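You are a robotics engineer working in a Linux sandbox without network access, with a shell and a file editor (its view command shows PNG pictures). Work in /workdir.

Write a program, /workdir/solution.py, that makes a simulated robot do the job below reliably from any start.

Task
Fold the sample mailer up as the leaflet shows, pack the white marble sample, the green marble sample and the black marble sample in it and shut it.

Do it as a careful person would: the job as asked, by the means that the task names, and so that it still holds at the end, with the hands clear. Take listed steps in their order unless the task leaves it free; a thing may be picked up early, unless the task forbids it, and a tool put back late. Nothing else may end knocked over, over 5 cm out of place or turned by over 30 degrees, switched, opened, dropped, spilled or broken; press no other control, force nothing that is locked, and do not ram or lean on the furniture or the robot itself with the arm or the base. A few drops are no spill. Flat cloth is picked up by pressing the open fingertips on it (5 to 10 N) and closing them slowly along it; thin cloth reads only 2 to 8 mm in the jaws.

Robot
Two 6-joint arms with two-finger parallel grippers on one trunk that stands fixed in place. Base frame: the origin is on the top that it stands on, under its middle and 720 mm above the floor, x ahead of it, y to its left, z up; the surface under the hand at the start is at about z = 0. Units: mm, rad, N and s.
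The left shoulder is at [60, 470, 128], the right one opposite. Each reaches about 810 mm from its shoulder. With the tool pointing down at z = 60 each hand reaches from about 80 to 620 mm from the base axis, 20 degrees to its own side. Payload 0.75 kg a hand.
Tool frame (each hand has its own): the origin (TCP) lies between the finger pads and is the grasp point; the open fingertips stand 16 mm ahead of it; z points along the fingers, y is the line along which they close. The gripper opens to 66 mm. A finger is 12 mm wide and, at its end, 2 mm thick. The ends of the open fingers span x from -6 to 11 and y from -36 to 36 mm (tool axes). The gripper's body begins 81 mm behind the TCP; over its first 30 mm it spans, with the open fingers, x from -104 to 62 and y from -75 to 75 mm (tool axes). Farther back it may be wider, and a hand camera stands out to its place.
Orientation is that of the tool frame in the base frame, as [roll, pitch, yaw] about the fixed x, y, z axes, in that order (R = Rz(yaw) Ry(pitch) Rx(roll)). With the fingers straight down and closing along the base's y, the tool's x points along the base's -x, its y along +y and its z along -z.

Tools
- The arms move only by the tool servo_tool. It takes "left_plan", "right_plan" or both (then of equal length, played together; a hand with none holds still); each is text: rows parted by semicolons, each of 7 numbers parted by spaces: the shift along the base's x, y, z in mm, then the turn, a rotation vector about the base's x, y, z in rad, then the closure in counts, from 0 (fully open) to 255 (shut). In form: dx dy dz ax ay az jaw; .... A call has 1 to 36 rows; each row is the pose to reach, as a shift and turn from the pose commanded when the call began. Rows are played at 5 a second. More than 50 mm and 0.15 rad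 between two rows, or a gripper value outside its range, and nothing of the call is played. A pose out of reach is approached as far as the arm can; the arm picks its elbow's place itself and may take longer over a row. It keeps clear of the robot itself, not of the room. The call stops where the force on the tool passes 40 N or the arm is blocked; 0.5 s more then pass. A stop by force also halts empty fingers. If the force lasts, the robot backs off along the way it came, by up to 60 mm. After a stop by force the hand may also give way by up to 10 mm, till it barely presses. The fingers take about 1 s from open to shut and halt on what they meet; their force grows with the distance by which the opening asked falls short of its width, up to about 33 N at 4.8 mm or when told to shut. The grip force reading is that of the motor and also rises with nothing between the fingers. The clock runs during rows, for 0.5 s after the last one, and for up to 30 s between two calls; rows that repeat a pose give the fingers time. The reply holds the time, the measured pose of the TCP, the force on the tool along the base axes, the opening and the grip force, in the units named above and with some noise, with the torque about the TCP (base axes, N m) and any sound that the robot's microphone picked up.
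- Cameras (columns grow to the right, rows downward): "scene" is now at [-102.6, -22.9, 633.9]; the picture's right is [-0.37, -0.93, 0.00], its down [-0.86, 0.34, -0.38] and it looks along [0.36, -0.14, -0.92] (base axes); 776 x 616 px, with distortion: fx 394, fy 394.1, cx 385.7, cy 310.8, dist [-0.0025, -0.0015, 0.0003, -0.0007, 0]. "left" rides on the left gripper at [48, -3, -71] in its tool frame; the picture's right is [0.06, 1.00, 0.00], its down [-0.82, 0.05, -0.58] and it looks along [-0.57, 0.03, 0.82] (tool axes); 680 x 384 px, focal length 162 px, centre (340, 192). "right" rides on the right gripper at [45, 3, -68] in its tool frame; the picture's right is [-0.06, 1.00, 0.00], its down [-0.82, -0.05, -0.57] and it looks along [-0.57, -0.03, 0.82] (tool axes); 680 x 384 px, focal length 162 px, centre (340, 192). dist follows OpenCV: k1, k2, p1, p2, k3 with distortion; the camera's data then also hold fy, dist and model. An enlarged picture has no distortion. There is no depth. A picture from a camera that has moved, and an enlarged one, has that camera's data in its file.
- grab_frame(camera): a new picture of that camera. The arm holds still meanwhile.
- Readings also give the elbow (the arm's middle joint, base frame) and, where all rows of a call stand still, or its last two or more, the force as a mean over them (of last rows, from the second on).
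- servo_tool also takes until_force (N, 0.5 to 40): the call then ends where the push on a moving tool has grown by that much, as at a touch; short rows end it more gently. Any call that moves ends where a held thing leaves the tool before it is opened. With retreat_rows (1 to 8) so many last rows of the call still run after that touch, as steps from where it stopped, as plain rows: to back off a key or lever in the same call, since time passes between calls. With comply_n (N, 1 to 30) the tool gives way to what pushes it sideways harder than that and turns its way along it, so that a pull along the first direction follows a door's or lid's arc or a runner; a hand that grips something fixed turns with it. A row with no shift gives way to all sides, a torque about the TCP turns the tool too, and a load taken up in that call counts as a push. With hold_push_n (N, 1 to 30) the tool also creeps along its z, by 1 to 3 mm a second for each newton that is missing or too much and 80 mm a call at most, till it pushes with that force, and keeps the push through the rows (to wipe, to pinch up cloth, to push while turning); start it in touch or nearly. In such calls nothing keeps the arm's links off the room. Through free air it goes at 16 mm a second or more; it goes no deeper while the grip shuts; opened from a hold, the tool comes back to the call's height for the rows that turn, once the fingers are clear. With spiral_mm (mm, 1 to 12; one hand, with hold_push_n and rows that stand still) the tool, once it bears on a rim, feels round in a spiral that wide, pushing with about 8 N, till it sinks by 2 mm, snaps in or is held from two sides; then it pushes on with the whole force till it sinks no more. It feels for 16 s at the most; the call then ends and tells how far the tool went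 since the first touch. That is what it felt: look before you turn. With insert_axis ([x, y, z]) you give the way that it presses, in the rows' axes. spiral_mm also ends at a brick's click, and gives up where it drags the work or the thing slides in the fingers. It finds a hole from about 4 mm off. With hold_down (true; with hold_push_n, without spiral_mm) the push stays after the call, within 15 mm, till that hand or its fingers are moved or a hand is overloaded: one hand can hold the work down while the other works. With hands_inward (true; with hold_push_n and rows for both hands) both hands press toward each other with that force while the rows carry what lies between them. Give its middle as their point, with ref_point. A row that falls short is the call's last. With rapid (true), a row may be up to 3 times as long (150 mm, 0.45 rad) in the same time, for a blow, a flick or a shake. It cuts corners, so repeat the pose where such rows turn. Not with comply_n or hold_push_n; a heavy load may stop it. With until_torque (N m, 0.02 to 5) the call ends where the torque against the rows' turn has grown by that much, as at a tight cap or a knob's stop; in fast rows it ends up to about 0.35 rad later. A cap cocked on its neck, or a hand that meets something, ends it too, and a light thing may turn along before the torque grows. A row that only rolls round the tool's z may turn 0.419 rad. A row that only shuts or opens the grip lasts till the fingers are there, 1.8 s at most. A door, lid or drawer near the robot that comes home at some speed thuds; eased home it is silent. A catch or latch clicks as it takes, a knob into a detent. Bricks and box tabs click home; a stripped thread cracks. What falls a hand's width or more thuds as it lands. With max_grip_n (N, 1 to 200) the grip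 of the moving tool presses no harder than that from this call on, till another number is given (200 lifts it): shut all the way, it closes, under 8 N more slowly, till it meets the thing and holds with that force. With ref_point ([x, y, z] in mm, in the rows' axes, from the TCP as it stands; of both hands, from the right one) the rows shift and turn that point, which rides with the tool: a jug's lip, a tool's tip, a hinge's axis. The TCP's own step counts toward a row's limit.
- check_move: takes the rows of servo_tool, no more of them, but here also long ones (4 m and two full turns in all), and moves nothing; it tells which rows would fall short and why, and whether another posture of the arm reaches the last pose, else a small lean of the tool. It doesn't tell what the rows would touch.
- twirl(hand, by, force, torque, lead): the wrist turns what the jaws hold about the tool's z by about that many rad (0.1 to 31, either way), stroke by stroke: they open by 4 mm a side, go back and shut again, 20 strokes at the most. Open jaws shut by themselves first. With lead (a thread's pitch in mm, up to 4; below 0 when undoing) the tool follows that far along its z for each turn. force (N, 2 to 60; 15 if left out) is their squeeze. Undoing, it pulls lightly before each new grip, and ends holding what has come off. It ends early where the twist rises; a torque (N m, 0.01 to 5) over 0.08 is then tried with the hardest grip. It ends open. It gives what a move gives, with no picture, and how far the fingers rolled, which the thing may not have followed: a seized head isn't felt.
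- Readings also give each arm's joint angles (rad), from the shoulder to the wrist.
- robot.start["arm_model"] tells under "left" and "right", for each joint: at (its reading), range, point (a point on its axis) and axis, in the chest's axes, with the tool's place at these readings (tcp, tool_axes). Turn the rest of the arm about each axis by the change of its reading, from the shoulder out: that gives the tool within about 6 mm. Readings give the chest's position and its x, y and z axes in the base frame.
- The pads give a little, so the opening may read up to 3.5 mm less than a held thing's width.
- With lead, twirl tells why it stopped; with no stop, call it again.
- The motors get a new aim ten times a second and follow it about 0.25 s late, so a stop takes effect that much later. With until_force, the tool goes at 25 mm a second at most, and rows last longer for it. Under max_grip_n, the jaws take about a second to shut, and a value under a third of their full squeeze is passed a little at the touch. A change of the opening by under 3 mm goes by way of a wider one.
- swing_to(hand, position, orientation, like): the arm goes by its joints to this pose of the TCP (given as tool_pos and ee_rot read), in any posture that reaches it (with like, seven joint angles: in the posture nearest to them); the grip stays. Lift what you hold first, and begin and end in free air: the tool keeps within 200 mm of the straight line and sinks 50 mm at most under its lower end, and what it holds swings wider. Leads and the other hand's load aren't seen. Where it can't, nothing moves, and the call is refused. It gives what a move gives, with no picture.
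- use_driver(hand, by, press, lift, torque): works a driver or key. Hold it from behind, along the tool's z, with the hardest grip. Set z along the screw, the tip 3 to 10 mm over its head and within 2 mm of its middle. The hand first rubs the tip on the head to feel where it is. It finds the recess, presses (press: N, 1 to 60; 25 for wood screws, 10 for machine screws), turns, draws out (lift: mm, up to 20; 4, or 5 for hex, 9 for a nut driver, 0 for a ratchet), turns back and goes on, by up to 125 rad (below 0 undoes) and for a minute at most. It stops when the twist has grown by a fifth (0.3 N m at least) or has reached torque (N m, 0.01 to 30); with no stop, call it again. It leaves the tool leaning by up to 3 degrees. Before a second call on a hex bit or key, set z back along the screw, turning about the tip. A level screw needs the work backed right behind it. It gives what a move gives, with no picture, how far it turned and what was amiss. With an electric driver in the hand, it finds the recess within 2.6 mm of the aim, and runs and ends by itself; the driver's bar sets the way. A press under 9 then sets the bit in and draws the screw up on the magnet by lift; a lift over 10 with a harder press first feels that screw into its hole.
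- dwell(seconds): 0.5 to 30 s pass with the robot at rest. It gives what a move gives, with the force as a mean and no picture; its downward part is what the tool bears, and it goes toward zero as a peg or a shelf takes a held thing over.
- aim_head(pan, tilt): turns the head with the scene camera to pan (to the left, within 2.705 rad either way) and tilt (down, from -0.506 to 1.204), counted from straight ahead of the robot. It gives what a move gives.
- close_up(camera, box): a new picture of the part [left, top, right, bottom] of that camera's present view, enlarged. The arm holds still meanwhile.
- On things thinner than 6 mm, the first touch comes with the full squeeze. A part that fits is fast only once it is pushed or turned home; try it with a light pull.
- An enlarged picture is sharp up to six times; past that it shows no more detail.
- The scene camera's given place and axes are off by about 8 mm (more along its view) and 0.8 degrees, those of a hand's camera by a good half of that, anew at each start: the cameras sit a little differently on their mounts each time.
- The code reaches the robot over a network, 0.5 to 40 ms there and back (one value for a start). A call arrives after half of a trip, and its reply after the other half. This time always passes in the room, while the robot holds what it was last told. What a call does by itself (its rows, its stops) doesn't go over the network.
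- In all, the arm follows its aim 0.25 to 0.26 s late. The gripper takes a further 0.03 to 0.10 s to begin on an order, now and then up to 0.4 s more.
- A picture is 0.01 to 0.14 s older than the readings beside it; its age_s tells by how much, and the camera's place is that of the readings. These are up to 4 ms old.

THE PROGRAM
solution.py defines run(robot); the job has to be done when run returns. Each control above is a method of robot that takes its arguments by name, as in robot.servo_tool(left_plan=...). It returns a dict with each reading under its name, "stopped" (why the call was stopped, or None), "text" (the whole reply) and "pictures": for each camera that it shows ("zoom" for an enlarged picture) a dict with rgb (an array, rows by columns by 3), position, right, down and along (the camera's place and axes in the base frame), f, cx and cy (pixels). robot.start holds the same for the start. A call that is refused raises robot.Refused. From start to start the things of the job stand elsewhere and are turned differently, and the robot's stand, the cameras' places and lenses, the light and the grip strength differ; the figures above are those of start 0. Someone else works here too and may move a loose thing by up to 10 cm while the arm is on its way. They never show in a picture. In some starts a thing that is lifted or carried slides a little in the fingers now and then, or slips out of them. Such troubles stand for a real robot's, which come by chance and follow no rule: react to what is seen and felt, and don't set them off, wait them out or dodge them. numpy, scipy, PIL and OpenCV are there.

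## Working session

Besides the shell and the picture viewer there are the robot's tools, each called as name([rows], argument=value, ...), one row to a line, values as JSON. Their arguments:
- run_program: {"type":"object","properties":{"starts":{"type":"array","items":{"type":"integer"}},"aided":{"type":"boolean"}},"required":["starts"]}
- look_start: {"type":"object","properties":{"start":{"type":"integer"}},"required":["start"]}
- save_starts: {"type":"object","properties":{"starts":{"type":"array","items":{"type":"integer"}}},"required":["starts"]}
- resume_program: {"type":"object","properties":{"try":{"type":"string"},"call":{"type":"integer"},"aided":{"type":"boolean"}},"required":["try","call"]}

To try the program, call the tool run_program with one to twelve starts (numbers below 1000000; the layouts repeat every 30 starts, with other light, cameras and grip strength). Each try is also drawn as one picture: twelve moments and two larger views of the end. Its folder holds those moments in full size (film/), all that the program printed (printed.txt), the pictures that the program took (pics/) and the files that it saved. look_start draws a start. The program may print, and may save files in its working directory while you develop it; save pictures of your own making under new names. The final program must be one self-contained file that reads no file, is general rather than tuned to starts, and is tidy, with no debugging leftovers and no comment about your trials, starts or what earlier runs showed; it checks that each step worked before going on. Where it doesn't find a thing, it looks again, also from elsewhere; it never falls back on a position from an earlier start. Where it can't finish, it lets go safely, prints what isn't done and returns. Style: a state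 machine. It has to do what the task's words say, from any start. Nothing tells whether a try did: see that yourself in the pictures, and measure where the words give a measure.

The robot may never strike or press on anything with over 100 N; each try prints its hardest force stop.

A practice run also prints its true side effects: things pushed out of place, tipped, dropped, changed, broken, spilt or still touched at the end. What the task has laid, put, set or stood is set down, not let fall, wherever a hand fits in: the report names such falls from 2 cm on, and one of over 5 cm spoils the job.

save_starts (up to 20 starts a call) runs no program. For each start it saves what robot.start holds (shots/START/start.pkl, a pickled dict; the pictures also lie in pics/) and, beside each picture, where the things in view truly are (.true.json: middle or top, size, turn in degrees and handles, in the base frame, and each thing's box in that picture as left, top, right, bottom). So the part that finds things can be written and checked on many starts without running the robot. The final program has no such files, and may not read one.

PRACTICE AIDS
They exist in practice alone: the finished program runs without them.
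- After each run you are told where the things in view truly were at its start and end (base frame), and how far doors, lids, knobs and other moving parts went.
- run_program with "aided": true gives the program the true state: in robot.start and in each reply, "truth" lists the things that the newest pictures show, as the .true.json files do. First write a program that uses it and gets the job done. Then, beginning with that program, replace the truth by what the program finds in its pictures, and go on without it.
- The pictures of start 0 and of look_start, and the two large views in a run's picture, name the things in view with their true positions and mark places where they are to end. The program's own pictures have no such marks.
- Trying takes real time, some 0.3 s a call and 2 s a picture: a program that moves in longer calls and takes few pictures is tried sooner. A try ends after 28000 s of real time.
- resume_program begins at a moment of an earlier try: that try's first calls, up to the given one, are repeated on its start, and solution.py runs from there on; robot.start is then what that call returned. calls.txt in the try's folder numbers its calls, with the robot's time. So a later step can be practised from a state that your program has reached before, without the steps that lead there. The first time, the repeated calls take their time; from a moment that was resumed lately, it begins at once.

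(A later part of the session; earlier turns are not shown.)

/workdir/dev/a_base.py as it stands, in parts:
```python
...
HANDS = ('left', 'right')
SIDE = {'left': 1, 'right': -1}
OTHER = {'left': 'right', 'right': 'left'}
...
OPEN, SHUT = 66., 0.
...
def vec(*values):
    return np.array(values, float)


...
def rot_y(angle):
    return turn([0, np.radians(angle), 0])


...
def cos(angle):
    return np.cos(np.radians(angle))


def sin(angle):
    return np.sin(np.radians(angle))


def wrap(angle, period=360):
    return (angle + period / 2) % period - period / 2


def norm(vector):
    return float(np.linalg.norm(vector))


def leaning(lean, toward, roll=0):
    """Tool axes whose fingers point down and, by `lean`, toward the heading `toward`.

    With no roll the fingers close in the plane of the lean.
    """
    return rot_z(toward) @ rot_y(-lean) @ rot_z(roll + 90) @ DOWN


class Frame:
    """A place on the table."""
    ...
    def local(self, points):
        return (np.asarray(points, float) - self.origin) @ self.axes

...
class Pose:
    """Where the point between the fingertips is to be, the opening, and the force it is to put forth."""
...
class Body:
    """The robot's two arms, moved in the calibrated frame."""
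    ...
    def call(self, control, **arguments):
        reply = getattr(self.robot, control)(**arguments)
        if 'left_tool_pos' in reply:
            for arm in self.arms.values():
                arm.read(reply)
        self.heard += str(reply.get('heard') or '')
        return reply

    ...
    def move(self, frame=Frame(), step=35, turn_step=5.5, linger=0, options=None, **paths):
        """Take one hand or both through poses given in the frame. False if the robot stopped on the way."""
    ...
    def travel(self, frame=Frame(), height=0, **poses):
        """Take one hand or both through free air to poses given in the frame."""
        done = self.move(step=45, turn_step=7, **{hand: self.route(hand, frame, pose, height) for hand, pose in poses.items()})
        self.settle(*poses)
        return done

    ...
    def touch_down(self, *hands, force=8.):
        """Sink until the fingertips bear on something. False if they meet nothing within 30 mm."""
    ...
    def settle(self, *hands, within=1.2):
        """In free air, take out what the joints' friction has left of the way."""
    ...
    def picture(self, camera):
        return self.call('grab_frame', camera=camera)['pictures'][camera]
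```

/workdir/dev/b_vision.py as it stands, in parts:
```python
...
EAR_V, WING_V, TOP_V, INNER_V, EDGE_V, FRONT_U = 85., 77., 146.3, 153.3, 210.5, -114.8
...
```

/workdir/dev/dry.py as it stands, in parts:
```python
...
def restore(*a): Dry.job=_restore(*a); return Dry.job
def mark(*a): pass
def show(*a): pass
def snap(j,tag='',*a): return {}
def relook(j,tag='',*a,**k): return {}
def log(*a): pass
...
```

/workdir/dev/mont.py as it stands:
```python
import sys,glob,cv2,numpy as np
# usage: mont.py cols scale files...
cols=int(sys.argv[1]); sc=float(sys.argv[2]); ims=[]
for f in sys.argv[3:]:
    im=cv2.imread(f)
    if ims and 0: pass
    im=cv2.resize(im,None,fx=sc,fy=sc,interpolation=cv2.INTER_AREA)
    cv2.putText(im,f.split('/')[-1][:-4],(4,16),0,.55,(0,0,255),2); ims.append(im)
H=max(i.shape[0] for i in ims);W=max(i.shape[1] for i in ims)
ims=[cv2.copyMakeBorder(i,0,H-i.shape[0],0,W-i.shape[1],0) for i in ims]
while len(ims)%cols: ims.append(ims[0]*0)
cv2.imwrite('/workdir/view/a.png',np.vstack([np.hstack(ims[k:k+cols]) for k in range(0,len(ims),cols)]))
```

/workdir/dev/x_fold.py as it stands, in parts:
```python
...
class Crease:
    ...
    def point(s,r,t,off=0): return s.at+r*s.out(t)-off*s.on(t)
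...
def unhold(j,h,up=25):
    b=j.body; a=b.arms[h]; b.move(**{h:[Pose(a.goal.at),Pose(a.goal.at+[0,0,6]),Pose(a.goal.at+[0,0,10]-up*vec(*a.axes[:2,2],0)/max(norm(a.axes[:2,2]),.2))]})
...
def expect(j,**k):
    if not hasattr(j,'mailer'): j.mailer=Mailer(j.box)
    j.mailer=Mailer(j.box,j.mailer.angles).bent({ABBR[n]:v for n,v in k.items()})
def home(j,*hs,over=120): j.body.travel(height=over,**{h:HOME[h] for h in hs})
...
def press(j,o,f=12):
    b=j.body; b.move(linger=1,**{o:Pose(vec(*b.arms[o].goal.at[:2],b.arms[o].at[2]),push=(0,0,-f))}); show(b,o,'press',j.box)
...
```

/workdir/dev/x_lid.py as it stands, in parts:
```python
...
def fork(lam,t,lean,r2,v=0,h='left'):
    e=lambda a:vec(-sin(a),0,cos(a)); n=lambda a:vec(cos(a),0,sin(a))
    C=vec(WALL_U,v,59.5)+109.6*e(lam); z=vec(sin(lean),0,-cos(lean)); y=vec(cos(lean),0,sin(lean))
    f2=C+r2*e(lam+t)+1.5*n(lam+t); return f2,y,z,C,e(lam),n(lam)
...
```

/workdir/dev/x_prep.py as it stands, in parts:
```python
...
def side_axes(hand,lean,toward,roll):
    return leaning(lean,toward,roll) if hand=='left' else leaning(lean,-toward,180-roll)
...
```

View /workdir/view/a.png

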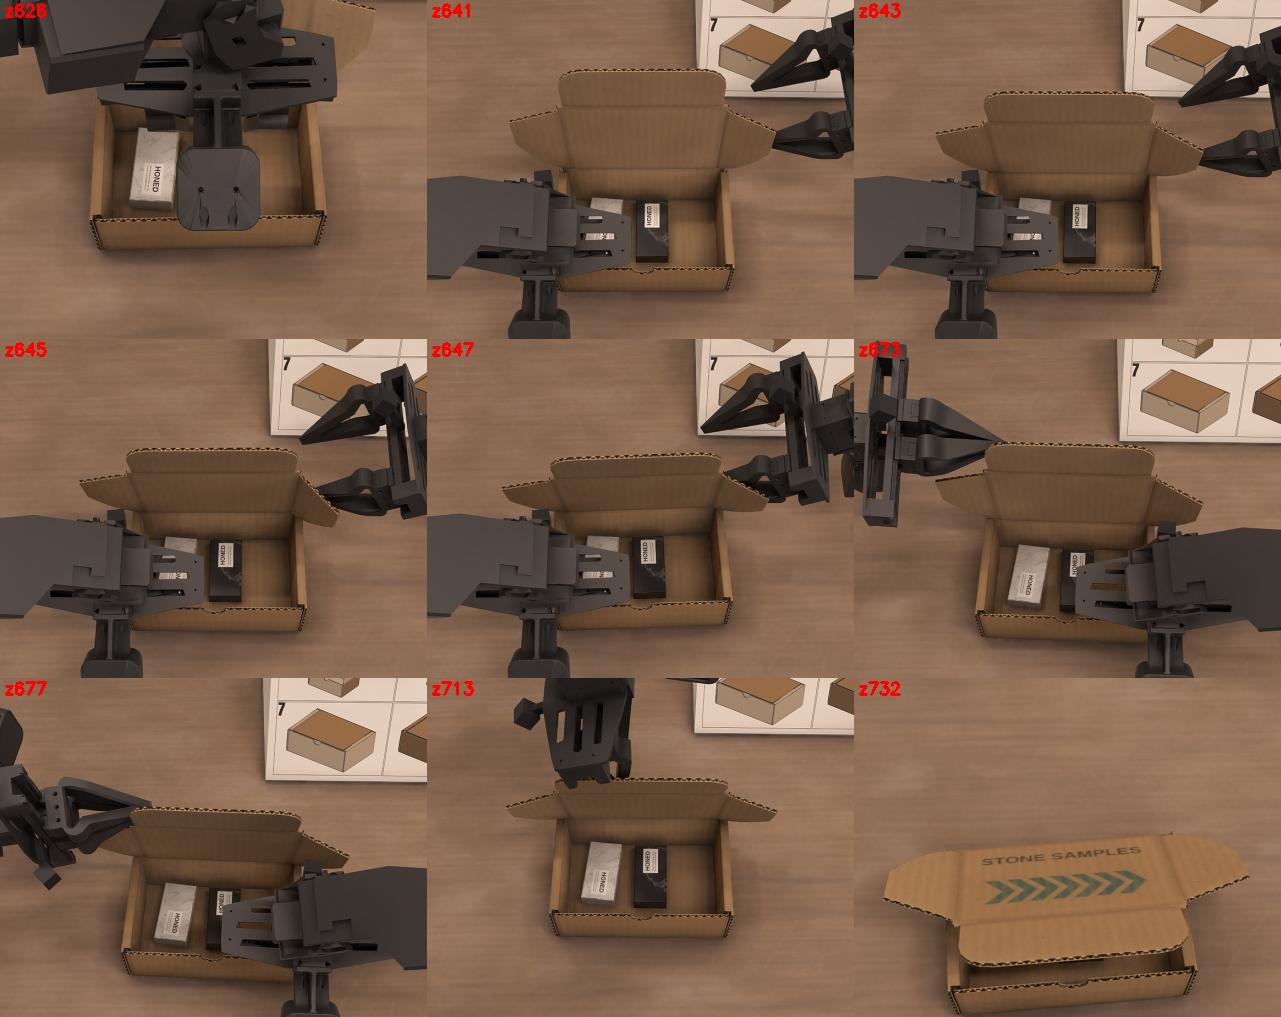

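```bash
cd /workdir; cat >> dev/x_lid.py <<'EOF'
def pack(j):
    b=j.body; h='left'; R=leaning(14,0,90); b.picture('scene') ; S=sorted([t for t in Body.truth if t['name']=='marble sample'],key=lambda t:-t['centre'][0]) if Body.truth else [dict(centre=c,yaw=90) for c in ((150,275),(90,270),(30,270))]
    for k,(t,v) in enumerate(zip(S,(-27,27,0))):
        F=Frame(t['centre'][0]-12,t['centre'][1]+5,wrap(t['yaw']-90,180)+90)
        b.travel(F,90,left=Pose((-8,0,40),R,62)); b.move(F,step=8,left=Pose((1,0,6))); show(b,h,'at',F); b.move(left=Pose(gap=0),linger=4); show(b,h,'got',F)
        b.travel(j.box,100,left=Pose((0,v,85),R)); b.move(j.box,step=14,left=Pose((6,v,16))); b.settle(h); b.move(j.box,step=3,linger=1,left=Pose((6,v,8))); show(b,h,'set',j.box)
        b.move(left=Pose(gap=41),linger=3); b.move(j.box,step=14,left=Pose((6,v,28)))
        if k==1:
            b.move(j.box,linger=3,left=Pose((6,0,28),gap=0)); b.move(j.box,step=8,left=[Pose((6,0,9))]+[Pose(gap=g) for g in (15,25,35,45,52,58)],linger=2); b.move(j.box,left=Pose(gap=50),linger=1)
        b.move(j.box,left=Pose((0,v*(k!=1),90))); snap(j,'packed',100,(0,0,30)); log([(t['centre'],t['yaw']) for t in Body.truth or [] if t['name']=='marble sample'])
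LID_AT=59
def wing_pose(h,w,gap,back=0,u=LID_AT):
    R=side_axes(h,30,-90+w,90); return Pose(vec(u-27*sin(w),SIDE[h]*(WING_V+27*cos(w)),122)-back*R[:,2],R,gap)
def grip_wing(j,h,u=63):
    b=j.body; b.travel(j.box,170,**{h:wing_pose(h,0,44,50,u)}); b.move(j.box,step=12,**{h:wing_pose(h,0,44,0,u)}); b.move(j.box,step=1,linger=3,**{h:wing_pose(h,0,0)}); show(b,h,'wing',j.box)
def tuck(j,h,top=105):
    b=j.body; s=SIDE[h]
    def P(t,gap,v=55):
        c=Crease((LID_AT,s*v),180); c.at[2]=169
        return Pose(c.point(26,90+t),rot_y(-t)@side_axes(h,80,-90,90),gap)
    b.travel(j.box,190,**{h:P(0,50,140)}); b.move(j.box,step=15,**{h:P(0,50)}); b.move(linger=4,**{h:Pose(gap=0)}); show(b,h,'tuck',j.box)
    for t0,t1 in ((0,30),(30,top)):
        b.move(j.box,step=6,**{h:[P(t,0) for t in np.linspace(t0,t1,6)[1:]]}); expect(j,tf=t1); show(b,h,t1,j.box); snap(j,t1,130,(30,0,120))
    b.move(j.box,**{h:[P(t,0) for t in np.linspace(top,60,4)[1:]]}); expect(j,tf=60); b.move(linger=3,**{h:Pose(gap=24)}); b.move(j.box,**{h:P(60,24,150)}); snap(j,'free',130,(30,0,120))
def wings(j,top=104):
    b=j.body; arc=lambda h,a,c:[wing_pose(h,w,0) for w in np.linspace(a,c,5)[1:]]
    b.move(j.box,**{h:arc(h,0,55) for h in HANDS}); expect(j,llw=55,rlw=55); snap(j,'55',130,(30,0,100))
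    for h in HANDS:
        b.move(j.box,**{h:arc(h,55,top)}); expect(j,**{h[0]+'lw':top}); show(b,h,'top',j.box); snap(j,'top',130,(30,0,100)); b.move(j.box,**{h:arc(h,top,55)}); expect(j,**{h[0]+'lw':55})
    b.move(j.box,linger=3,**{h:wing_pose(h,55,24) for h in HANDS}); b.move(j.box,**{h:wing_pose(h,55,24,60) for h in HANDS}); snap(j,'free',130,(30,0,100))
HINGE=vec(56,0,59.5)
def wing_fork(h,lam,a,out=0,lift=0):
    e,n,v=vec(-sin(lam),0,cos(lam)),vec(cos(lam),0,sin(lam)),vec(0,SIDE[h],0)
    f2=HINGE+a*e-31*n+(74+out)*v; f1=HINGE+a*e+2*n+(52+out)*v; y=(f1-f2)/norm(f1-f2)
    z=-cos(55)*(22*n+33*v)/np.hypot(22,33)-sin(55)*e; y=y*SIDE[h]*FORK
    return Pose((f1+f2)/2-lift*z,np.c_[np.cross(y,z),y,z],norm(f1-f2))
FORK=1
def lid_down(j):
    b=j.body; both=lambda *way:{h:[wing_fork(h,*p) for p in way] for h in HANDS}
    b.travel(j.box,170,**{h:wing_fork(h,-3,80,42,20) for h in HANDS}); b.move(j.box,step=7,**both((-3,80,42),(-3,79,20),(0,77,0))); expect(j,llw=96,rlw=96); snap(j,'forked',130,(30,0,100))
    for way in ([(8,73),(16,69),(22,67)],[(30,66),(38,66)],[(46,66),(52,66)]):
        b.move(j.box,step=6,**both(*way)); expect(j,l=way[-1][0]); show(b,'left',way[-1],j.box); snap(j,'',130,(0,0,90))
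def shut(j,h='left'):
    b=j.body; s=SIDE[h]; o=OTHER[h]
    def P(lam,t,r2=26,more=0):
        lean=np.interp(lam,(32,75),(0,25)); f2,y,z,C,e,n=fork(lam,t,lean,r2,s*15)
        gap=(C+1.5*n-f2)@n/(y@n)+more
        return Pose(f2+gap/2*y,rot_y(-lean)@side_axes(h,15,-90,-90),gap)
    b.move(j.box,**{h:[wing_fork(h,52,70,20,5),wing_fork(h,52,70,30,50)]}); snap(j,'one off',130,(0,0,90))
    first=P(50,45,30,14); b.travel(j.box,160,**{h:Pose(first.at+[0,0,12],first.axes,first.gap)})
    for k,way in enumerate(([(50,45,30,14),(51,65,29,8),(52,85,28,4)],[(52,100,27,2),(53,115,26)],[(58,115,24),(64,115,22)],[(70,115,21),(75,112,20)])):
        b.move(j.box,step=6,**{h:[P(*p) for p in way]}); expect(j,l=way[-1][0],tf=way[-1][1]); show(b,h,way[-1],j.box); snap(j,'',130,(0,0,90))
        if k==1: b.move(j.box,**{o:[wing_fork(o,52,70,20,5),wing_fork(o,52,70,70,50)]})
    g=b.arms[h].goal; R=side_axes(h,15,-90,-90); tip=j.box.local(g.at)+g.gap/2*vec(cos(25),0,sin(25))
    b.move(j.box,step=5,**{h:Pose(tip-[33,0,0],R,OPEN)}); snap(j,'',130,(0,0,60))
    b.move(j.box,step=5,**{h:[Pose((-28-33,s*15,66),push=(0,0,-3)),Pose((-28-33,s*15,60),push=(0,0,-6))]}); expect(j,l=90,tf=90); show(b,h,'down',j.box); b.call('dwell',seconds=5); snap(j,'down',130,(0,0,60))
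    b.move(j.box,step=4,**{h:Pose((-28-33,s*15,85))}); b.move(j.box,**{h:Pose((-28-33,s*60,150))}); snap(j,'free',130,(0,0,60)); home(j,*HANDS,over=150); b.call('dwell',seconds=5); snap(j,'end',100,(0,0,40))
EOF
cat > dev/e20.py <<'EOF'
def run(robot):
    j=restore(robot,'043','tray'); b=j.body; expect(j,fw=88,bw=86,lfe=90,rfe=90,lbe=90,rbe=90,row=90,low=90,lwt=80,rwt=80,liw=100,riw=100)
    pack(j); home(j,'left'); relook(j,'packed',200); mark(j,'packed')
    grip_wing(j,'right'); tuck(j,'left'); grip_wing(j,'left',LID_AT); wings(j); mark(j,'wings')
    lid_down(j); mark(j,'half'); shut(j)
EOF
dev/mk.sh a_base.py b_vision.py c_model.py dbg.py x_prep.py x_fold.py x_lid.py e20.py; python3 dev/dry.py -v | tail -n 52 | cut -c1-150
```

```text
   l [ 0. -0. 90.] q456 [-0.2  1.3 -1.8] 
   l [ -5. 359. 192.] q456 [-0.   1.5  0.3] 
   l [ -5. 399. 200.] q456 [-0.   1.5  0.4] 
   r [  63. -129.  165.] q456 [0.5 1.  2.1] 
   r [  63. -104.  122.] q456 [0.5 0.9 2.1] 
   r [  59. -104.  122.] q456 [0.5 0.9 2.1] fing:right wing -1
   l [ 59. 140. 195.] q456 [1.8 1.1 0.8] 
   l [ 59.  55. 195.] q456 [1.9 0.9 0.8] 
   l [ 59.  55. 195.] q456 [1.9 0.9 0.8] fing:tuck 0
   l [ 46.  55. 192.] q456 [2.1 0.8 0.2] fing:tuck 1
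   l [ 34.  55. 162.] q456 [ 2.5  1.1 -1.5] fing:tuck 0
   l [ 36.  55. 182.] q456 [ 2.4  0.9 -0.6] fing:tuck -1
   l [ 36.  55. 182.] q456 [ 2.4  0.9 -0.6] fing:tuck 3
   l [ 36. 150. 182.] q456 [ 2.1  1.1 -0.5] 
   l [ 59. 129. 165.] q456 [0.4 0.9 2.2] 
   l [ 59. 104. 122.] q456 [0.5 0.8 2.1] 
   l [ 59. 104. 122.] q456 [0.5 0.8 2.1] fing:left wing -1
   l [ 37.  92. 122.] q456 [-0.4  0.7  3.9] j6 lim -0.89 fing:left wing -1
   r [ 37. -92. 122.] q456 [-0.3  0.8  3.9] j6 lim -0.82 fing:right wing -1
   l [ 33.  70. 122.] q456 [-0.5  1.3  4.8] j6 lim -1.79 hand 22 fing:left wing -1
   l [ 37.  92. 122.] q456 [-0.4  0.7  3.9] j6 lim -1.74 fing:left wing -1
   r [ 33. -70. 122.] q456 [-0.5  1.3  4.8] j6 lim -1.75 hand 22 fing:right wing -1
   r [ 37. -92. 122.] q456 [-0.3  0.8  3.9] j6 lim -1.69 fing:right wing -1
   l [ 37.  92. 122.] q456 [-0.4  0.7  3.9] j6 lim -0.89 fing:left wing 6
   r [ 37. -92. 122.] q456 [-0.3  0.8  3.9] j6 lim -0.82 fing:right wing 6
   l [ 12. 110. 174.] q456 [-0.4  0.9  3.9] j6 lim -0.88 fing:left wing 6
   r [  12. -110.  174.] q456 [-0.3  0.9  3.9] j6 lim -0.81 fing:right wing 6
   l [ 38. 113. 171.] q456 [0.3 1.3 0.4] j6 lim -0.87
   r [  38. -113.  171.] q456 [0.3 1.3 0.3] j6 lim -0.80
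   l [ 53. 115. 156.] q456 [ 0.7  1.3 -1.6] 
   r [  53. -115.  156.] q456 [ 0.7  1.4 -1.7] 
   l [ 42.  63. 137.] q456 [ 0.6  1.2 -1.6] fing:left wing -1 fing:lid -1 fing:tuck -0
   r [ 42. -63. 137.] q456 [ 0.7  1.2 -1.6] fing:right wing -1 fing:lid -1 fing:tuck 0
   l [ 17.  63. 116.] q456 [ 0.4  0.8 -1.5] fing:lid -1 fing:tuck -1 fing:left wing -1
   r [ 17. -63. 116.] q456 [ 0.4  0.8 -1.5] fing:lid -1 fing:tuck -1 fing:right wing -0
   l [  4.  63. 103.] q456 [-0.1  0.5 -1.1] fing:lid -1 fing:tuck -1 fing:left wing -1
   r [  4. -63. 103.] q456 [ 0.   0.5 -1.2] fing:lid -1 fing:tuck -1 fing:right wing -0
   l [-5. 63. 89.] q456 [-0.8  0.4 -0.4] fing:lid -1 fing:tuck -1 fing:left wing -1
   r [ -5. -63.  89.] q456 [-0.8  0.4 -0.5] fing:lid -1 fing:tuck -1 fing:right wing -1
   l [-31. 117. 129.] q456 [-0.7  0.5 -0.5] fing:lid -1 fing:tuck 6 fing:left wing -0
   l [-37.  15. 145.] q456 [-0.1  1.1 -0.3] 
   l [-29.  15. 112.] q456 [-0.1  0.9 -0.2] hand 3 fing:lid -1 fing:tuck -1
   l [-21.  15. 104.] q456 [-0.2  0.9 -0.2] hand 1 fing:lid -1 fing:tuck -1
   r [ -31. -157.  129.] q456 [-0.6  0.5 -0.7] hand 11 fing:lid -1 fing:tuck 9 fing:right wing -0
   l [-29.  15.  91.] q456 [-0.3  0.8 -0.1] fing:lid -1 fing:tuck -0
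   l [-34.  15.  75.] q456 [-0.5  0.8  0.1] fing:lid -1 fing:tuck -1 fing:front 9
   l [-52.  15.  81.] q456 [ 0.1  0.9 -0.4] fing:front 6 fing:lid -1
   l [-61.  15.  60.] q456 [ 0.1  0.9 -0.3] fing:lid -1
   l [-61.  15.  85.] q456 [ 0.1  0.9 -0.3] fing:lid -1
   l [-61.  60. 150.] q456 [ 0.1  1.1 -0.4] 
   l [ -5. 399. 200.] q456 [-0.   1.5  0.4] 
   r [  39. -422.  230.] q456 [0.1 1.7 0.2] 
```

```bash
cd /workdir; sed -i 's/R=side_axes(h,30,-90+w,90)/R=side_axes(h,30,-90+w,-90)/; s/^FORK=1/FORK=-1/; s/cos(55)\*(22/cos(62)*(22/; s/-sin(55)\*e/-sin(62)*e/' dev/x_lid.py; sed -i 's/bw=86/bw=90/' dev/e20.py; dev/mk.sh a_base.py b_vision.py c_model.py dbg.py x_prep.py x_fold.py x_lid.py e20.py; dev/D | cut -c1-150
```

```text
   l [  6. -27.  16.] q456 [-0.3  1.2 -1.8] body:lid 10
   l [  6. -27.   8.] q456 [-0.3  1.1 -1.7] body:lid 10
   l [  6. -27.   8.] q456 [-0.3  1.1 -1.7] body:lid 10    
   l [  6. -27.  28.] q456 [-0.3  1.2 -1.8] body:lid 10  
   l [-129.  213.   90.] q456 [-0.1  1.3  4.8] j6 lim -1.78
   l [-158.  267.   40.] q456 [-0.   1.1  6.2] j6 lim -3.14
   l [-158.  276.    6.] q456 [-0.   1.   6.2] j6 lim -3.14
   l [-158.  276.    6.] q456 [-0.   1.   6.2] j6 lim -3.14
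   l [-98. 182. 100.] q456 [-0.1  1.3  3.1] j6 lim -3.13
   l [-31.  76. 100.] q456 [-0.2  1.2 -0.2] j6 lim 0.04
   l [ 6. 27. 16.] q456 [-0.3  1.  -1.7] body:lid 10
   l [ 6. 27.  8.] q456 [-0.3  1.  -1.7] body:lid 10
   l [ 6. 27.  8.] q456 [-0.3  1.  -1.7] body:lid 10    
   l [ 6. 27. 28.] q456 [-0.3  1.1 -1.8] body:lid 10  
   l [ 6. -0. 28.] q456 [-0.3  1.1 -1.8] body:lid 10
   l [6. 0. 9.] q456 [-0.3  1.1 -1.7] body:lid 10
   l [6. 0. 9.] q456 [-0.3  1.1 -1.7] body:lid 10
   l [ 6. -0. 16.] q456 [-0.3  1.1 -1.7] body:lid 10
   l [6. 0. 8.] q456 [-0.3  1.1 -1.7] body:lid 10
   l [6. 0. 8.] q456 [-0.3  1.1 -1.7] body:lid 10
   l [ 6. -0. 28.] q456 [-0.3  1.1 -1.8] body:lid 10
   l [ 33.  70. 122.] q456 [-0.5  1.3  1.7] hand 22  
   r [ 33. -70. 122.] q456 [-0.5  1.3  1.7] hand 22  
   l [-5. 63. 89.] q456 [-0.9  0.6  2.9] j6 lim 0.19   
   l [-35. 113. 129.] q456 [-0.8  0.7  2.8] j6 lim 0.19   
   l [-29.  15. 112.] q456 [-0.1  0.9 -0.2] hand 2  
   l [-21.  15. 104.] q456 [-0.2  0.9 -0.2] hand 1  
   r [ -35. -153.  129.] q456 [-0.8  0.7  2.7] hand 4  
```

```bash
cd /workdir; sed -i "s/wrap(t\['yaw'\]-90,180)+90)/wrap(t['yaw']+90,180)-90)/; s/side_axes(h,15,-90,-90)/side_axes(h,20,-90,-90)/g; s/s\*15)/s*40)/g; s/s\*15,/s*40,/g" dev/x_lid.py; dev/mk.sh a_base.py b_vision.py c_model.py dbg.py x_prep.py x_fold.py x_lid.py e20.py; dev/D | grep -v 'lid 10' | cut -c1-150
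```

```text
   l [-158.  283.   40.] q456 [0.1 0.7 2.9] j6 lim 0.13
   l [-158.  274.    6.] q456 [0.1 0.5 2.9] j6 lim 0.15
   l [-158.  274.    6.] q456 [0.1 0.5 2.9] j6 lim 0.16
   l [-64. 127. 100.] q456 [-0.1  1.   0.1] j6 lim 0.12
   l [-218.  283.   40.] q456 [-0.1  0.7 -2.9] j6 lim 0.17
   l [-218.  274.    6.] q456 [-0.1  0.5 -2.8] j6 lim 0.20
   l [ 0. -0. 85.] q456 [-0.3  1.3 -1.8] j6 lim 0.15
   l [ 33.  70. 122.] q456 [-0.5  1.3  1.7] hand 22  
   r [ 33. -70. 122.] q456 [-0.5  1.3  1.7] hand 22  
   l [-5. 63. 89.] q456 [-0.9  0.6  2.9] j6 lim 0.19   
   l [-35. 113. 129.] q456 [-0.8  0.7  2.8] j6 lim 0.19   
   l [-29.  40. 112.] q456 [-0.1  0.8 -0.3] hand 25  
   l [-21.  40. 104.] q456 [-0.1  0.8 -0.3] hand 21  
```

resume_program(try="043_start29", call=571, aided=true)

```text
start 29: the program ran to its end; ended at 1194 s after 125 calls; force stops 0; side effects: none; picture: runs/044_start29/film.png
truly, at the start (base frame, mm): sample mailer middle [56.0, -273.0, 2.0], turned -98.0 degrees; marble sample middle [264.0, -22.0, 8.0], turned -92.0 degrees; sample mailer inside top [60.0, -274.0, 3.0], turned -98.0 degrees; marble sample middle [400.0, -10.0, 8.0], turned -176.0 degrees; marble sample middle [221.0, 112.0, 8.0], turned -149.0 degrees; tumbler barrel middle [415.0, 425.0, 50.0], turned -90.0 degrees; thumb nut middle [395.0, 315.0, 8.0], turned 90.0 degrees; barrel lid middle [295.0, 315.0, 13.0], turned -90.0 degrees; tumbler frame middle [365.0, 663.0, 48.0], turned -90.0 degrees; leaflet middle [628.0, 640.0, 133.0], turned -90.0 degrees; sample mailer tuck flap middle [303.0, -308.0, 2.0], turned to -0.0 degrees (shut 90.0, open 0.0); leaflet middle [510.0, -277.0, 133.0], turned -85.0 degrees; sample mailer right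 lid wing middle [211.0, -394.0, 2.0], turned to 0.0 degrees (shut 90.0, open 0.0); sample mailer lid middle [223.0, -297.0, 2.0], turned to -0.0 degrees (shut 90.0, open 0.0); sample mailer right back ear middle [124.0, -394.0, 2.0], turned to 0.0 degrees (shut 90.0, open 0.0); sample mailer back wall middle [140.0, -285.0, 2.0], turned to -0.0 degrees (shut 90.0, open 0.0)
truly, at the end (base frame, mm): sample mailer middle [262.0, -16.0, 2.0], turned -101.0 degrees; sample mailer inside top [266.0, -16.0, 3.0], turned -101.0 degrees; marble sample middle [254.0, -73.0, 11.0], turned 171.0 degrees; marble sample middle [31.0, 275.0, 8.0], turned 89.0 degrees; barrel lid middle [295.0, 315.0, 13.0], turned -90.0 degrees; tumbler barrel middle [415.0, 425.0, 50.0], turned -90.0 degrees; thumb nut middle [395.0, 315.0, 8.0], turned 90.0 degrees; bearing block middle [240.0, 585.0, 14.0], turned -93.0 degrees; bearing block middle [240.0, 645.0, 14.0], turned -80.0 degrees; leaflet middle [540.0, -282.0, 133.0], turned -92.0 degrees; sample mailer left wall top middle [278.0, 68.0, 60.0], turned to 80.9 degrees (shut 90.0, open 0.0); sample mailer left lid wing middle [272.0, 61.0, 65.0], turned to 88.2 degrees (shut 90.0, open 0.0); sample mailer left front ear middle [246.0, 74.0, 30.0], turned to 89.5 degrees (shut 90.0, open 0.0); bearing block middle [240.0, 705.0, 14.0], turned -98.0 degrees; sample mailer left outer wall middle [278.0, 71.0, 31.0], turned to 89.6 degrees (shut 90.0, open 0.0); tumbler frame middle [365.0, 663.0, 48.0], turned -90.0 degrees
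truly, parts that move: sample mailer tuck flap turns from 90 (shut) to 0 (open) degrees: -0 at the start, -0 to 103.3 on the way, 22.9 at the end; sample mailer right lid wing turns from 90 (shut) to 0 (open) degrees: 0 at the start, -1.1 to 137.6 on the way, 88.2 at the end; sample mailer lid turns from 90 (shut) to 0 (open) degrees: -0 at the start, -0.8 to 87.9 on the way, 62.4 at the end; sample mailer right back ear turns from 90 (shut) to 0 (open) degrees: 0 at the start, 0 to 89.8 on the way, 89.5 at the end; sample mailer back wall turns from 90 (shut) to 0 (open) degrees: -0 at the start, -0 to 91.3 on the way, 91.3 at the end; sample mailer left front ear turns from 90 (shut) to 0 (open) degrees: 78.8 at the start, 78.8 to 90.1 on the way, 89.5 at the end; sample mailer front wall turns from 90 (shut) to 0 (open) degrees: 89.5 at the start, 83.7 to 89.5 on the way, 88.2 at the end; sample mailer right inner wall turns from 90 (shut) to 0 (open) degrees: 1.4 at the start, 1.3 to 110.3 on the way, 99.5 at the end
```

```bash
cd /workdir; dev/L 130 190 | sed 's/ [lr][bf]e=90//g; s/ [lr]ow=90//g; s/ [lr]wt=8[01]//g'
```

```text
/workdir/runs/044_start29
#576 at l aim [ 1. -0. 6.] err [ 0.7 -0.4 -0.5] F [-0.2 0.1 0.3] gap 62.6
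#577 got l aim [ 1. -0. 6.] err [ 0. -2.1 -0.2] F [0.3 0.2 0. ] gap 34.5
#585 set l aim [ 6. -27. 8.] err [1.5 0.7 0.1] F [-1.3 -0.8 4.1] gap 34.5
#589 packed @249,-4,0.0 bw=85 fw=89 riw=99 tf=2
#589 [([93, 268, 8.0], -91.0), ([254, -32, 11.0], 180.0), ([33, 275, 8.0], 90.0)]
#593 !! left hand out of reach, approached as far as the arm can: row 5 (row 5: the arm would meet the robot's body; short by 7.0 mm and 0.0 rad)
#593 at l aim [ 1. -0. 6.] err [-2.6 0.7 5.6] F [-0.2 -0.6 1.1] gap 62.2
#594 !! left hand out of reach, approached as far as the arm can: row 1 (row 1: the arm would meet the robot's body; short by 8.0 mm and 0.0 rad)
#594 got l aim [ 1. -0. 6.] err [-3.2 0.3 4.4] F [-1.4 -0.2 5.2] gap 34.2
#601 set l aim [ 6. 27. 8.] err [-0.1 -1.2 5.8] F [-2.7 1.6 10.2] gap 34.2
#608 packed @249,-4,0.0 bw=85 fw=89 liw=98 riw=99 tf=2
#608 [([256, 46, 11.0], -2.0), ([254, -59, 11.0], -179.0), ([33, 275, 8.0], 90.0)]
#611 !! left hand out of reach, approached as far as the arm can: row 5 (row 5: the arm would meet the robot's body; short by 10.0 mm and 0.0 rad)
#611 at l aim [ 1. -0. 6.] err [-1.3 0.4 10.9] F [ 0.6 -0.7 1.2] gap 62.0
#612 !! left hand out of reach, approached as far as the arm can: row 1 (row 1: the arm would meet the robot's body; short by 12.0 mm and 0.0 rad)
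#612 got l aim [ 1. -0. 6.] err [-0.5 2.1 10.6] F [ 1.5 -0.5 2.7] gap 0.0
#617 set l aim [ 6. -0. 8.] err [ 1.8 -1.4 -0.3] F [0.4 0.1 1. ] gap 0.0
#621 packed @249,-4,0.0 bw=85 fw=89 liw=98 riw=99 tf=2
#621 [([256, 46, 11.0], -2.0), ([254, -59, 11.0], -179.0), ([31, 275, 8.0], 89.0)]
#625 packed @249,-4,0.0
#625 box 237.8 1.4 0.4 n=8 (fit-truth [ 0. -5.8] 0.6)
#625 MARK packed
#630 wing r aim [ 59. -104. 122.] err [ 1.7 -0.4 0.9] F [4. 2. 0.5] gap 1.6
#634 tuck l aim [ 59. 55. 195.] err [ 0.8 -0.8 -0.1] F [-0.5 1.7 0.3] gap 1.9
#635 30 l aim [ 46. 55. 191.5] err [1. 0.3 0.4] F [ 3.1 -2.6 -0.4] gap 2.0
#636 30 @247,-4,0.0 bw=86 l=5 riw=99 tf=28
#637 105 l aim [ 33.9 55. 162.3] err [1.5 0.4 2.3] F [ 1. -0. 5.1] gap 2.0
#638 105 @247,-4,0.0 l=5 liw=98 riw=99 tf=103
#642 free @246,-4,0.0 bw=86 l=4 riw=99 tf=52
#646 wing l aim [ 59. 104. 122.] err [ 1.1 0.3 -1.5] F [-2.4 4.1 0.3] gap 1.9
#648 55 @248,-3,-1.0 l=4 liw=98 llw=55 riw=100 rlw=54 tf=52
#649 top l aim [ 32.8 70.5 122. ] err [ 0.4 2.2 -2.4] F [-1.1 3.9 -0.1] gap 1.9
#650 top @248,-3,-1.0 l=4 liw=98 llw=104 riw=100 rlw=54 tf=52
#652 top r aim [ 32.8 -70.5 122. ] err [1.6 0.1 1.8] F [ 0.4 -2.6 0.3] gap 1.6
#653 top @248,-2,-1.0 l=4 liw=98 llw=57 riw=100 rlw=102 tf=46
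#657 free @248,-2,-1.0 l=1 liw=98 llw=52 riw=100 rlw=51 tf=46
#657 MARK wings
#661 forked @245,-9,-15.0 bw=86 l=3 liw=98 llw=70 rlw=132 tf=51
#662 (22, 67) l aim [ 17.5 63. 116.2] err [4.6 2.2 0.3] F [ 3.5 -2.2 0.5] gap 39.5
#663 @223,-18,-2.0 l=10 liw=98 llw=80 riw=100 rlw=134 tf=52
#664 (38, 66) l aim [ 3.9 63. 102.6] err [5.4 1.9 1. ] F [ 2.4 -1.1 0.6] gap 39.5
#665 @223,-18,-2.0 l=19 liw=98 llw=82 riw=100 rlw=138 tf=52
#666 (52, 66) l aim [-4.9 63. 88.7] err [4.5 1.1 0.6] F [0.8 0.6 1.7] gap 39.5
#667 @223,-19,-2.0 l=36 liw=98 llw=86 riw=100 rlw=134
#667 MARK half
#669 one off @222,-16,0.0 bw=91 l=37 llw=86 riw=100 rlw=130 tf=52
#674 (52, 85, 28, 4) l aim [-29.2 40. 111.8] err [-2.9 -1.8 1.9] F [-1.4 1.7 4.3] gap 42.8
#675 @245,-15,-4.0 fw=88 l=52 llw=88 riw=100 rlw=125 tf=83
#676 (53, 115, 26) l aim [-21.2 40. 103.9] err [-4.3 -3.1 4.5] F [-1.3 -1.6 4.2] gap 34.5
#677 @255,-15,-7.0 l=57 llw=88 riw=100 rlw=124 tf=83
#679 (64, 115, 22) l aim [-28.9 40. 90.6] err [ 2.2 -0.1 1.7] F [-0.4 0.6 3.2] gap 31.9
#680 @263,-16,-11.0 fw=88 l=69 liw=98 llw=88 rlw=88 tf=63
#681 (75, 112, 20) l aim [-33.8 40. 74.6] err [ 3.2 -0.3 1.4] F [0.8 0.4 2.8] gap 31.9
#682 @263,-16,-11.0 fw=88 l=78 liw=98 llw=89 rlw=89 tf=60
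#684 @263,-16,-11.0 fw=88 l=77 liw=98 llw=89 rlw=89 tf=52
#685 down l aim [-61. 40. 60.] err [7.8 0.6 6.6] F [ 0. 5.1 19.4] gap 65.7
#687 down @262,-16,-11.0 fw=88 l=88 liw=98 llw=89 rlw=89 tf=4
#690 free @262,-16,-11.0 l=62 llw=88 riw=100 rlw=88 tf=23
#696 end @262,-16,-11.0 llw=88
```

```bash
cd /workdir; cat >> dev/x_lid.py <<'EOF'
def hold_rim(j,o,f=10):
    b=j.body; s=SIDE[o]; R=side_axes(o,25,-90,-90); P=vec(-5,s*89,62)
    b.travel(j.box,100,**{o:Pose(P+[0,s*12,20],R,40)}); b.move(j.box,step=5,**{o:Pose(P+[0,0,5])}); b.settle(o); ok=b.touch_down(o,force=6); b.arms[o].bias[:]=0; press(j,o,f); return ok
def shut2(j,h,l0,t0=48):
    b=j.body; s=SIDE[h]; o=OTHER[h]; V=s*10; R=side_axes(h,20,-90,-90)
    def P(lam,t,r2=26,more=0):
        lean=np.interp(lam,(32,75),(0,25)); f2,y,z,C,e,n=fork(lam,t,lean,r2,V)
        gap=(C+1.5*n-f2)@n/(y@n)+more
        return Pose(f2+gap/2*y,rot_y(-lean)@R,gap)
    first=P(l0,t0-8,32,16); b.travel(j.box,200,**{h:Pose(first.at+[0,0,12],first.axes,first.gap)})
    for k,way in enumerate(([(l0,t0-8,32,16),(l0+2,65,30,8),(l0+4,85,28,4)],[(l0+6,100,27,2),(l0+8,115,26)],[(48,115,25),(56,115,24)],[(64,115,22),(70,115,21),(75,112,20)])):
        b.move(j.box,step=6,**{h:[P(*p) for p in way]}); expect(j,l=way[-1][0],tf=way[-1][1]); show(b,h,way[-1],j.box); snap(j,'',130,(0,0,90))
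    g=b.arms[h].goal; tip=j.box.local(g.at)+g.gap/2*vec(cos(25),0,sin(25))
    b.move(j.box,step=5,**{h:Pose(tip-[33,0,0],R,OPEN)}); snap(j,'',130,(0,0,60))
    b.move(j.box,step=5,**{h:[Pose((-28-33,V,68),push=(0,0,-3)),Pose((-28-33,V,63),push=(0,0,-6))]}); expect(j,l=90,tf=90); show(b,h,'down',j.box); snap(j,'down',130,(0,0,60)); mark(j,'down'); b.call('dwell',seconds=5)
    b.move(j.box,step=4,**{h:Pose((-28-33,V,85))}); b.move(j.box,**{h:Pose((-28-33,s*60,150))}); snap(j,'free',130,(0,0,60)); unhold(j,o); home(j,*HANDS,over=150); snap(j,'end',100,(0,0,40)); b.call('dwell',seconds=20); snap(j,'end',100,(0,0,40))
EOF
cat > dev/e21.py <<'EOF'
def run(robot):
    j=restore(robot,'044','half'); b=j.body; expect(j,l=30)
    b.move(j.box,**{h:[wing_fork(h,52,70,20,5),wing_fork(h,52,70,70,50)] for h in HANDS}); d=relook(j,'off',130,(0,0,90))
    hold_rim(j,'right'); shut2(j,'left',d.get('l',30))
EOF
dev/mk.sh a_base.py b_vision.py c_model.py dbg.py x_prep.py x_fold.py x_lid.py e21.py; dev/D | grep -v 'lid 10' | cut -c1-150
```

```text
   l [-35. 153. 129.] q456 [-0.8  0.7  2.8] j6 lim 0.19   
   l [ -8.  10. 124.] q456 [ 0.1  0.9 -0.4] hand 12  
   l [-24.  10. 101.] q456 [-0.2  0.8 -0.2] hand 1  
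   l [-34.  10.  75.] q456 [-0.6  0.7  0.1] hand 8   
   l [-52.  10.  81.] q456 [ 0.1  0.8 -0.4] hand 3   
   l [-61.  10.  63.] q456 [ 0.1  0.8 -0.4] hand 1 
   l [-61.  10.  85.] q456 [ 0.1  0.8 -0.4] hand 6 
   l [-61.  60. 150.] q456 [ 0.1  1.  -0.4] hand 14
```

resume_program(try="044_start29", call=667, aided=true)

```text
start 29: the program ran to its end; ended at 1228 s after 42 calls; force stops 0; side effects: none; picture: runs/045_start29/film.png
truly, at the start (base frame, mm): sample mailer middle [56.0, -273.0, 2.0], turned -98.0 degrees; marble sample middle [264.0, -22.0, 8.0], turned -92.0 degrees; sample mailer inside top [60.0, -274.0, 3.0], turned -98.0 degrees; marble sample middle [400.0, -10.0, 8.0], turned -176.0 degrees; marble sample middle [221.0, 112.0, 8.0], turned -149.0 degrees; tumbler barrel middle [415.0, 425.0, 50.0], turned -90.0 degrees; thumb nut middle [395.0, 315.0, 8.0], turned 90.0 degrees; barrel lid middle [295.0, 315.0, 13.0], turned -90.0 degrees; tumbler frame middle [365.0, 663.0, 48.0], turned -90.0 degrees; leaflet middle [628.0, 640.0, 133.0], turned -90.0 degrees; sample mailer tuck flap middle [303.0, -308.0, 2.0], turned to -0.0 degrees (shut 90.0, open 0.0); leaflet middle [510.0, -277.0, 133.0], turned -85.0 degrees; sample mailer right lid wing middle [211.0, -394.0, 2.0], turned to 0.0 degrees (shut 90.0, open 0.0); sample mailer lid middle [223.0, -297.0, 2.0], turned to -0.0 degrees (shut 90.0, open 0.0); sample mailer right back ear middle [124.0, -394.0, 2.0], turned to 0.0 degrees (shut 90.0, open 0.0); sample mailer back wall middle [140.0, -285.0, 2.0], turned to -0.0 degrees (shut 90.0, open 0.0)
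truly, at the end (base frame, mm): sample mailer middle [131.0, -21.0, 2.0], turned -98.0 degrees; marble sample middle [153.0, 30.0, 11.0], turned -11.0 degrees; sample mailer inside top [135.0, -22.0, 3.0], turned -98.0 degrees; marble sample middle [138.0, -80.0, 11.0], turned 175.0 degrees; marble sample middle [31.0, 275.0, 8.0], turned 89.0 degrees; barrel lid middle [295.0, 315.0, 13.0], turned -90.0 degrees; tumbler barrel middle [415.0, 425.0, 50.0], turned -90.0 degrees; thumb nut middle [395.0, 315.0, 8.0], turned 90.0 degrees; bearing block middle [240.0, 585.0, 14.0], turned -93.0 degrees; bearing block middle [240.0, 645.0, 14.0], turned -80.0 degrees; leaflet middle [540.0, -282.0, 133.0], turned -92.0 degrees; sample mailer left lid wing middle [169.0, 65.0, 110.0], turned to 52.1 degrees (shut 90.0, open 0.0); bearing block middle [240.0, 705.0, 14.0], turned -98.0 degrees; tumbler frame middle [365.0, 663.0, 48.0], turned -90.0 degrees; sample mailer right lid wing middle [142.0, -105.0, 109.0], turned to 77.6 degrees (shut 90.0, open 0.0); sample mailer left wall top middle [142.0, 63.0, 59.0], turned to 93.8 degrees (shut 90.0, open 0.0)
truly, parts that move: sample mailer tuck flap turns from 90 (shut) to 0 (open) degrees: -0 at the start, -0 to 142 on the way, 75.1 at the end; sample mailer right lid wing turns from 90 (shut) to 0 (open) degrees: 0 at the start, -1.1 to 137.6 on the way, 77.6 at the end; sample mailer lid turns from 90 (shut) to 0 (open) degrees: -0 at the start, -0 to 35.9 on the way, 11.6 at the end; sample mailer right back ear turns from 90 (shut) to 0 (open) degrees: 0 at the start, 0 to 89.5 on the way, 89.5 at the end; sample mailer back wall turns from 90 (shut) to 0 (open) degrees: -0 at the start, -0 to 91.3 on the way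, 91.3 at the end; sample mailer left lid wing turns from 90 (shut) to 0 (open) degrees: 0.2 at the start, 0.1 to 104.5 on the way, 52.1 at the end; sample mailer left wall top turns from 90 (shut) to 0 (open) degrees: 80.8 at the start, 80.8 to 95.7 on the way, 93.8 at the end; sample mailer left outer wall turns from 90 (shut) to 0 (open) degrees: 89.6 at the start, 89.6 to 89.6 on the way, 89.6 at the end
```

```bash
cd /workdir; dev/L 130 190 | sed 's/ [lr][bf]e=90//g; s/ [lr]ow=90//g; s/ [lr]wt=8[01]//g'; r=$(ls -d runs/* | tail -1); python3 dev/mont.py 3 0.5 $(ls $r/z*.png | tail -9)
```

```text
/workdir/runs/045_start29
#669 off @202,-35,-10.0 l=15 llw=60 riw=100 rlw=78 tf=51
#669 box 190.8 -29.6 -9.6 n=1 (fit-truth [-0. -0.1] 0.1)
#679 press r aim [ -5. -89. 30.2] err [-2.8 -4.3 -7.5] F [-0.2 -1.7 5.6] gap 39.1
#684 (18.7, 85, 28, 4) l aim [ 11.3 10. 158.1] err [1.1 0.7 6.3] F [ 1.6 -2.3 1.4] gap 34.8
#685 @202,-35,-10.0 bw=91 fw=88 l=17 llw=52 riw=100 rlw=78 tf=83
#686 !! stopped in row 4 (left hand): the held thing left the tool; the commanded pose is now the measured one
#687 !! stopped in row 1 (left hand): the held thing left the tool; the commanded pose is now the measured one
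#688 (22.7, 115, 26) l aim [ 9.6 10. 142.4] err [-1.1 -2.2 3.6] F [-1.1 0.3 5.4] gap 26.7
#689 @203,-35,-10.0 bw=91 fw=88 l=21 llw=51 riw=100 rlw=78 tf=117
#690 (56, 115, 24) l aim [-23.9 10. 101.2] err [15.3 -3.2 29.3] F [ 4.7 -1. 10.5] gap 24.1
#691 @190,-33,-11.0 bw=91 l=28 llw=49 lwt=96 riw=93 rlw=82 rwt=87 tf=137
#692 (75, 112, 20) l aim [-33.8 10. 74.6] err [ 9.8 -4.3 13. ] F [ 2.6 -0.3 7.5] gap 32.5
#693 @156,-29,-8.0 bw=91 l=26 llw=49 lwt=95 riw=93 rlw=81 rwt=87 tf=142
#695 @141,-26,-9.0 bw=91 l=14 llw=49 lwt=95 riw=93 rlw=78 rwt=87 tf=78
#696 down l aim [-61. 10. 63.] err [13.4 -5.5 25.6] F [ 0.1 7.1 34.2] gap 66.0
#697 down @141,-26,-9.0 bw=91 l=16 llw=50 lwt=95 riw=93 rlw=78 rwt=87 tf=77
#697 MARK down
#701 free @131,-22,-8.0 bw=91 l=12 llw=52 lwt=94 riw=93 rlw=78 rwt=87 tf=75
#707 end @131,-21,-8.0 llw=52 lwt=94 rlw=78
#709 end @131,-21,-8.0 llw=52 lwt=94 rlw=78
```

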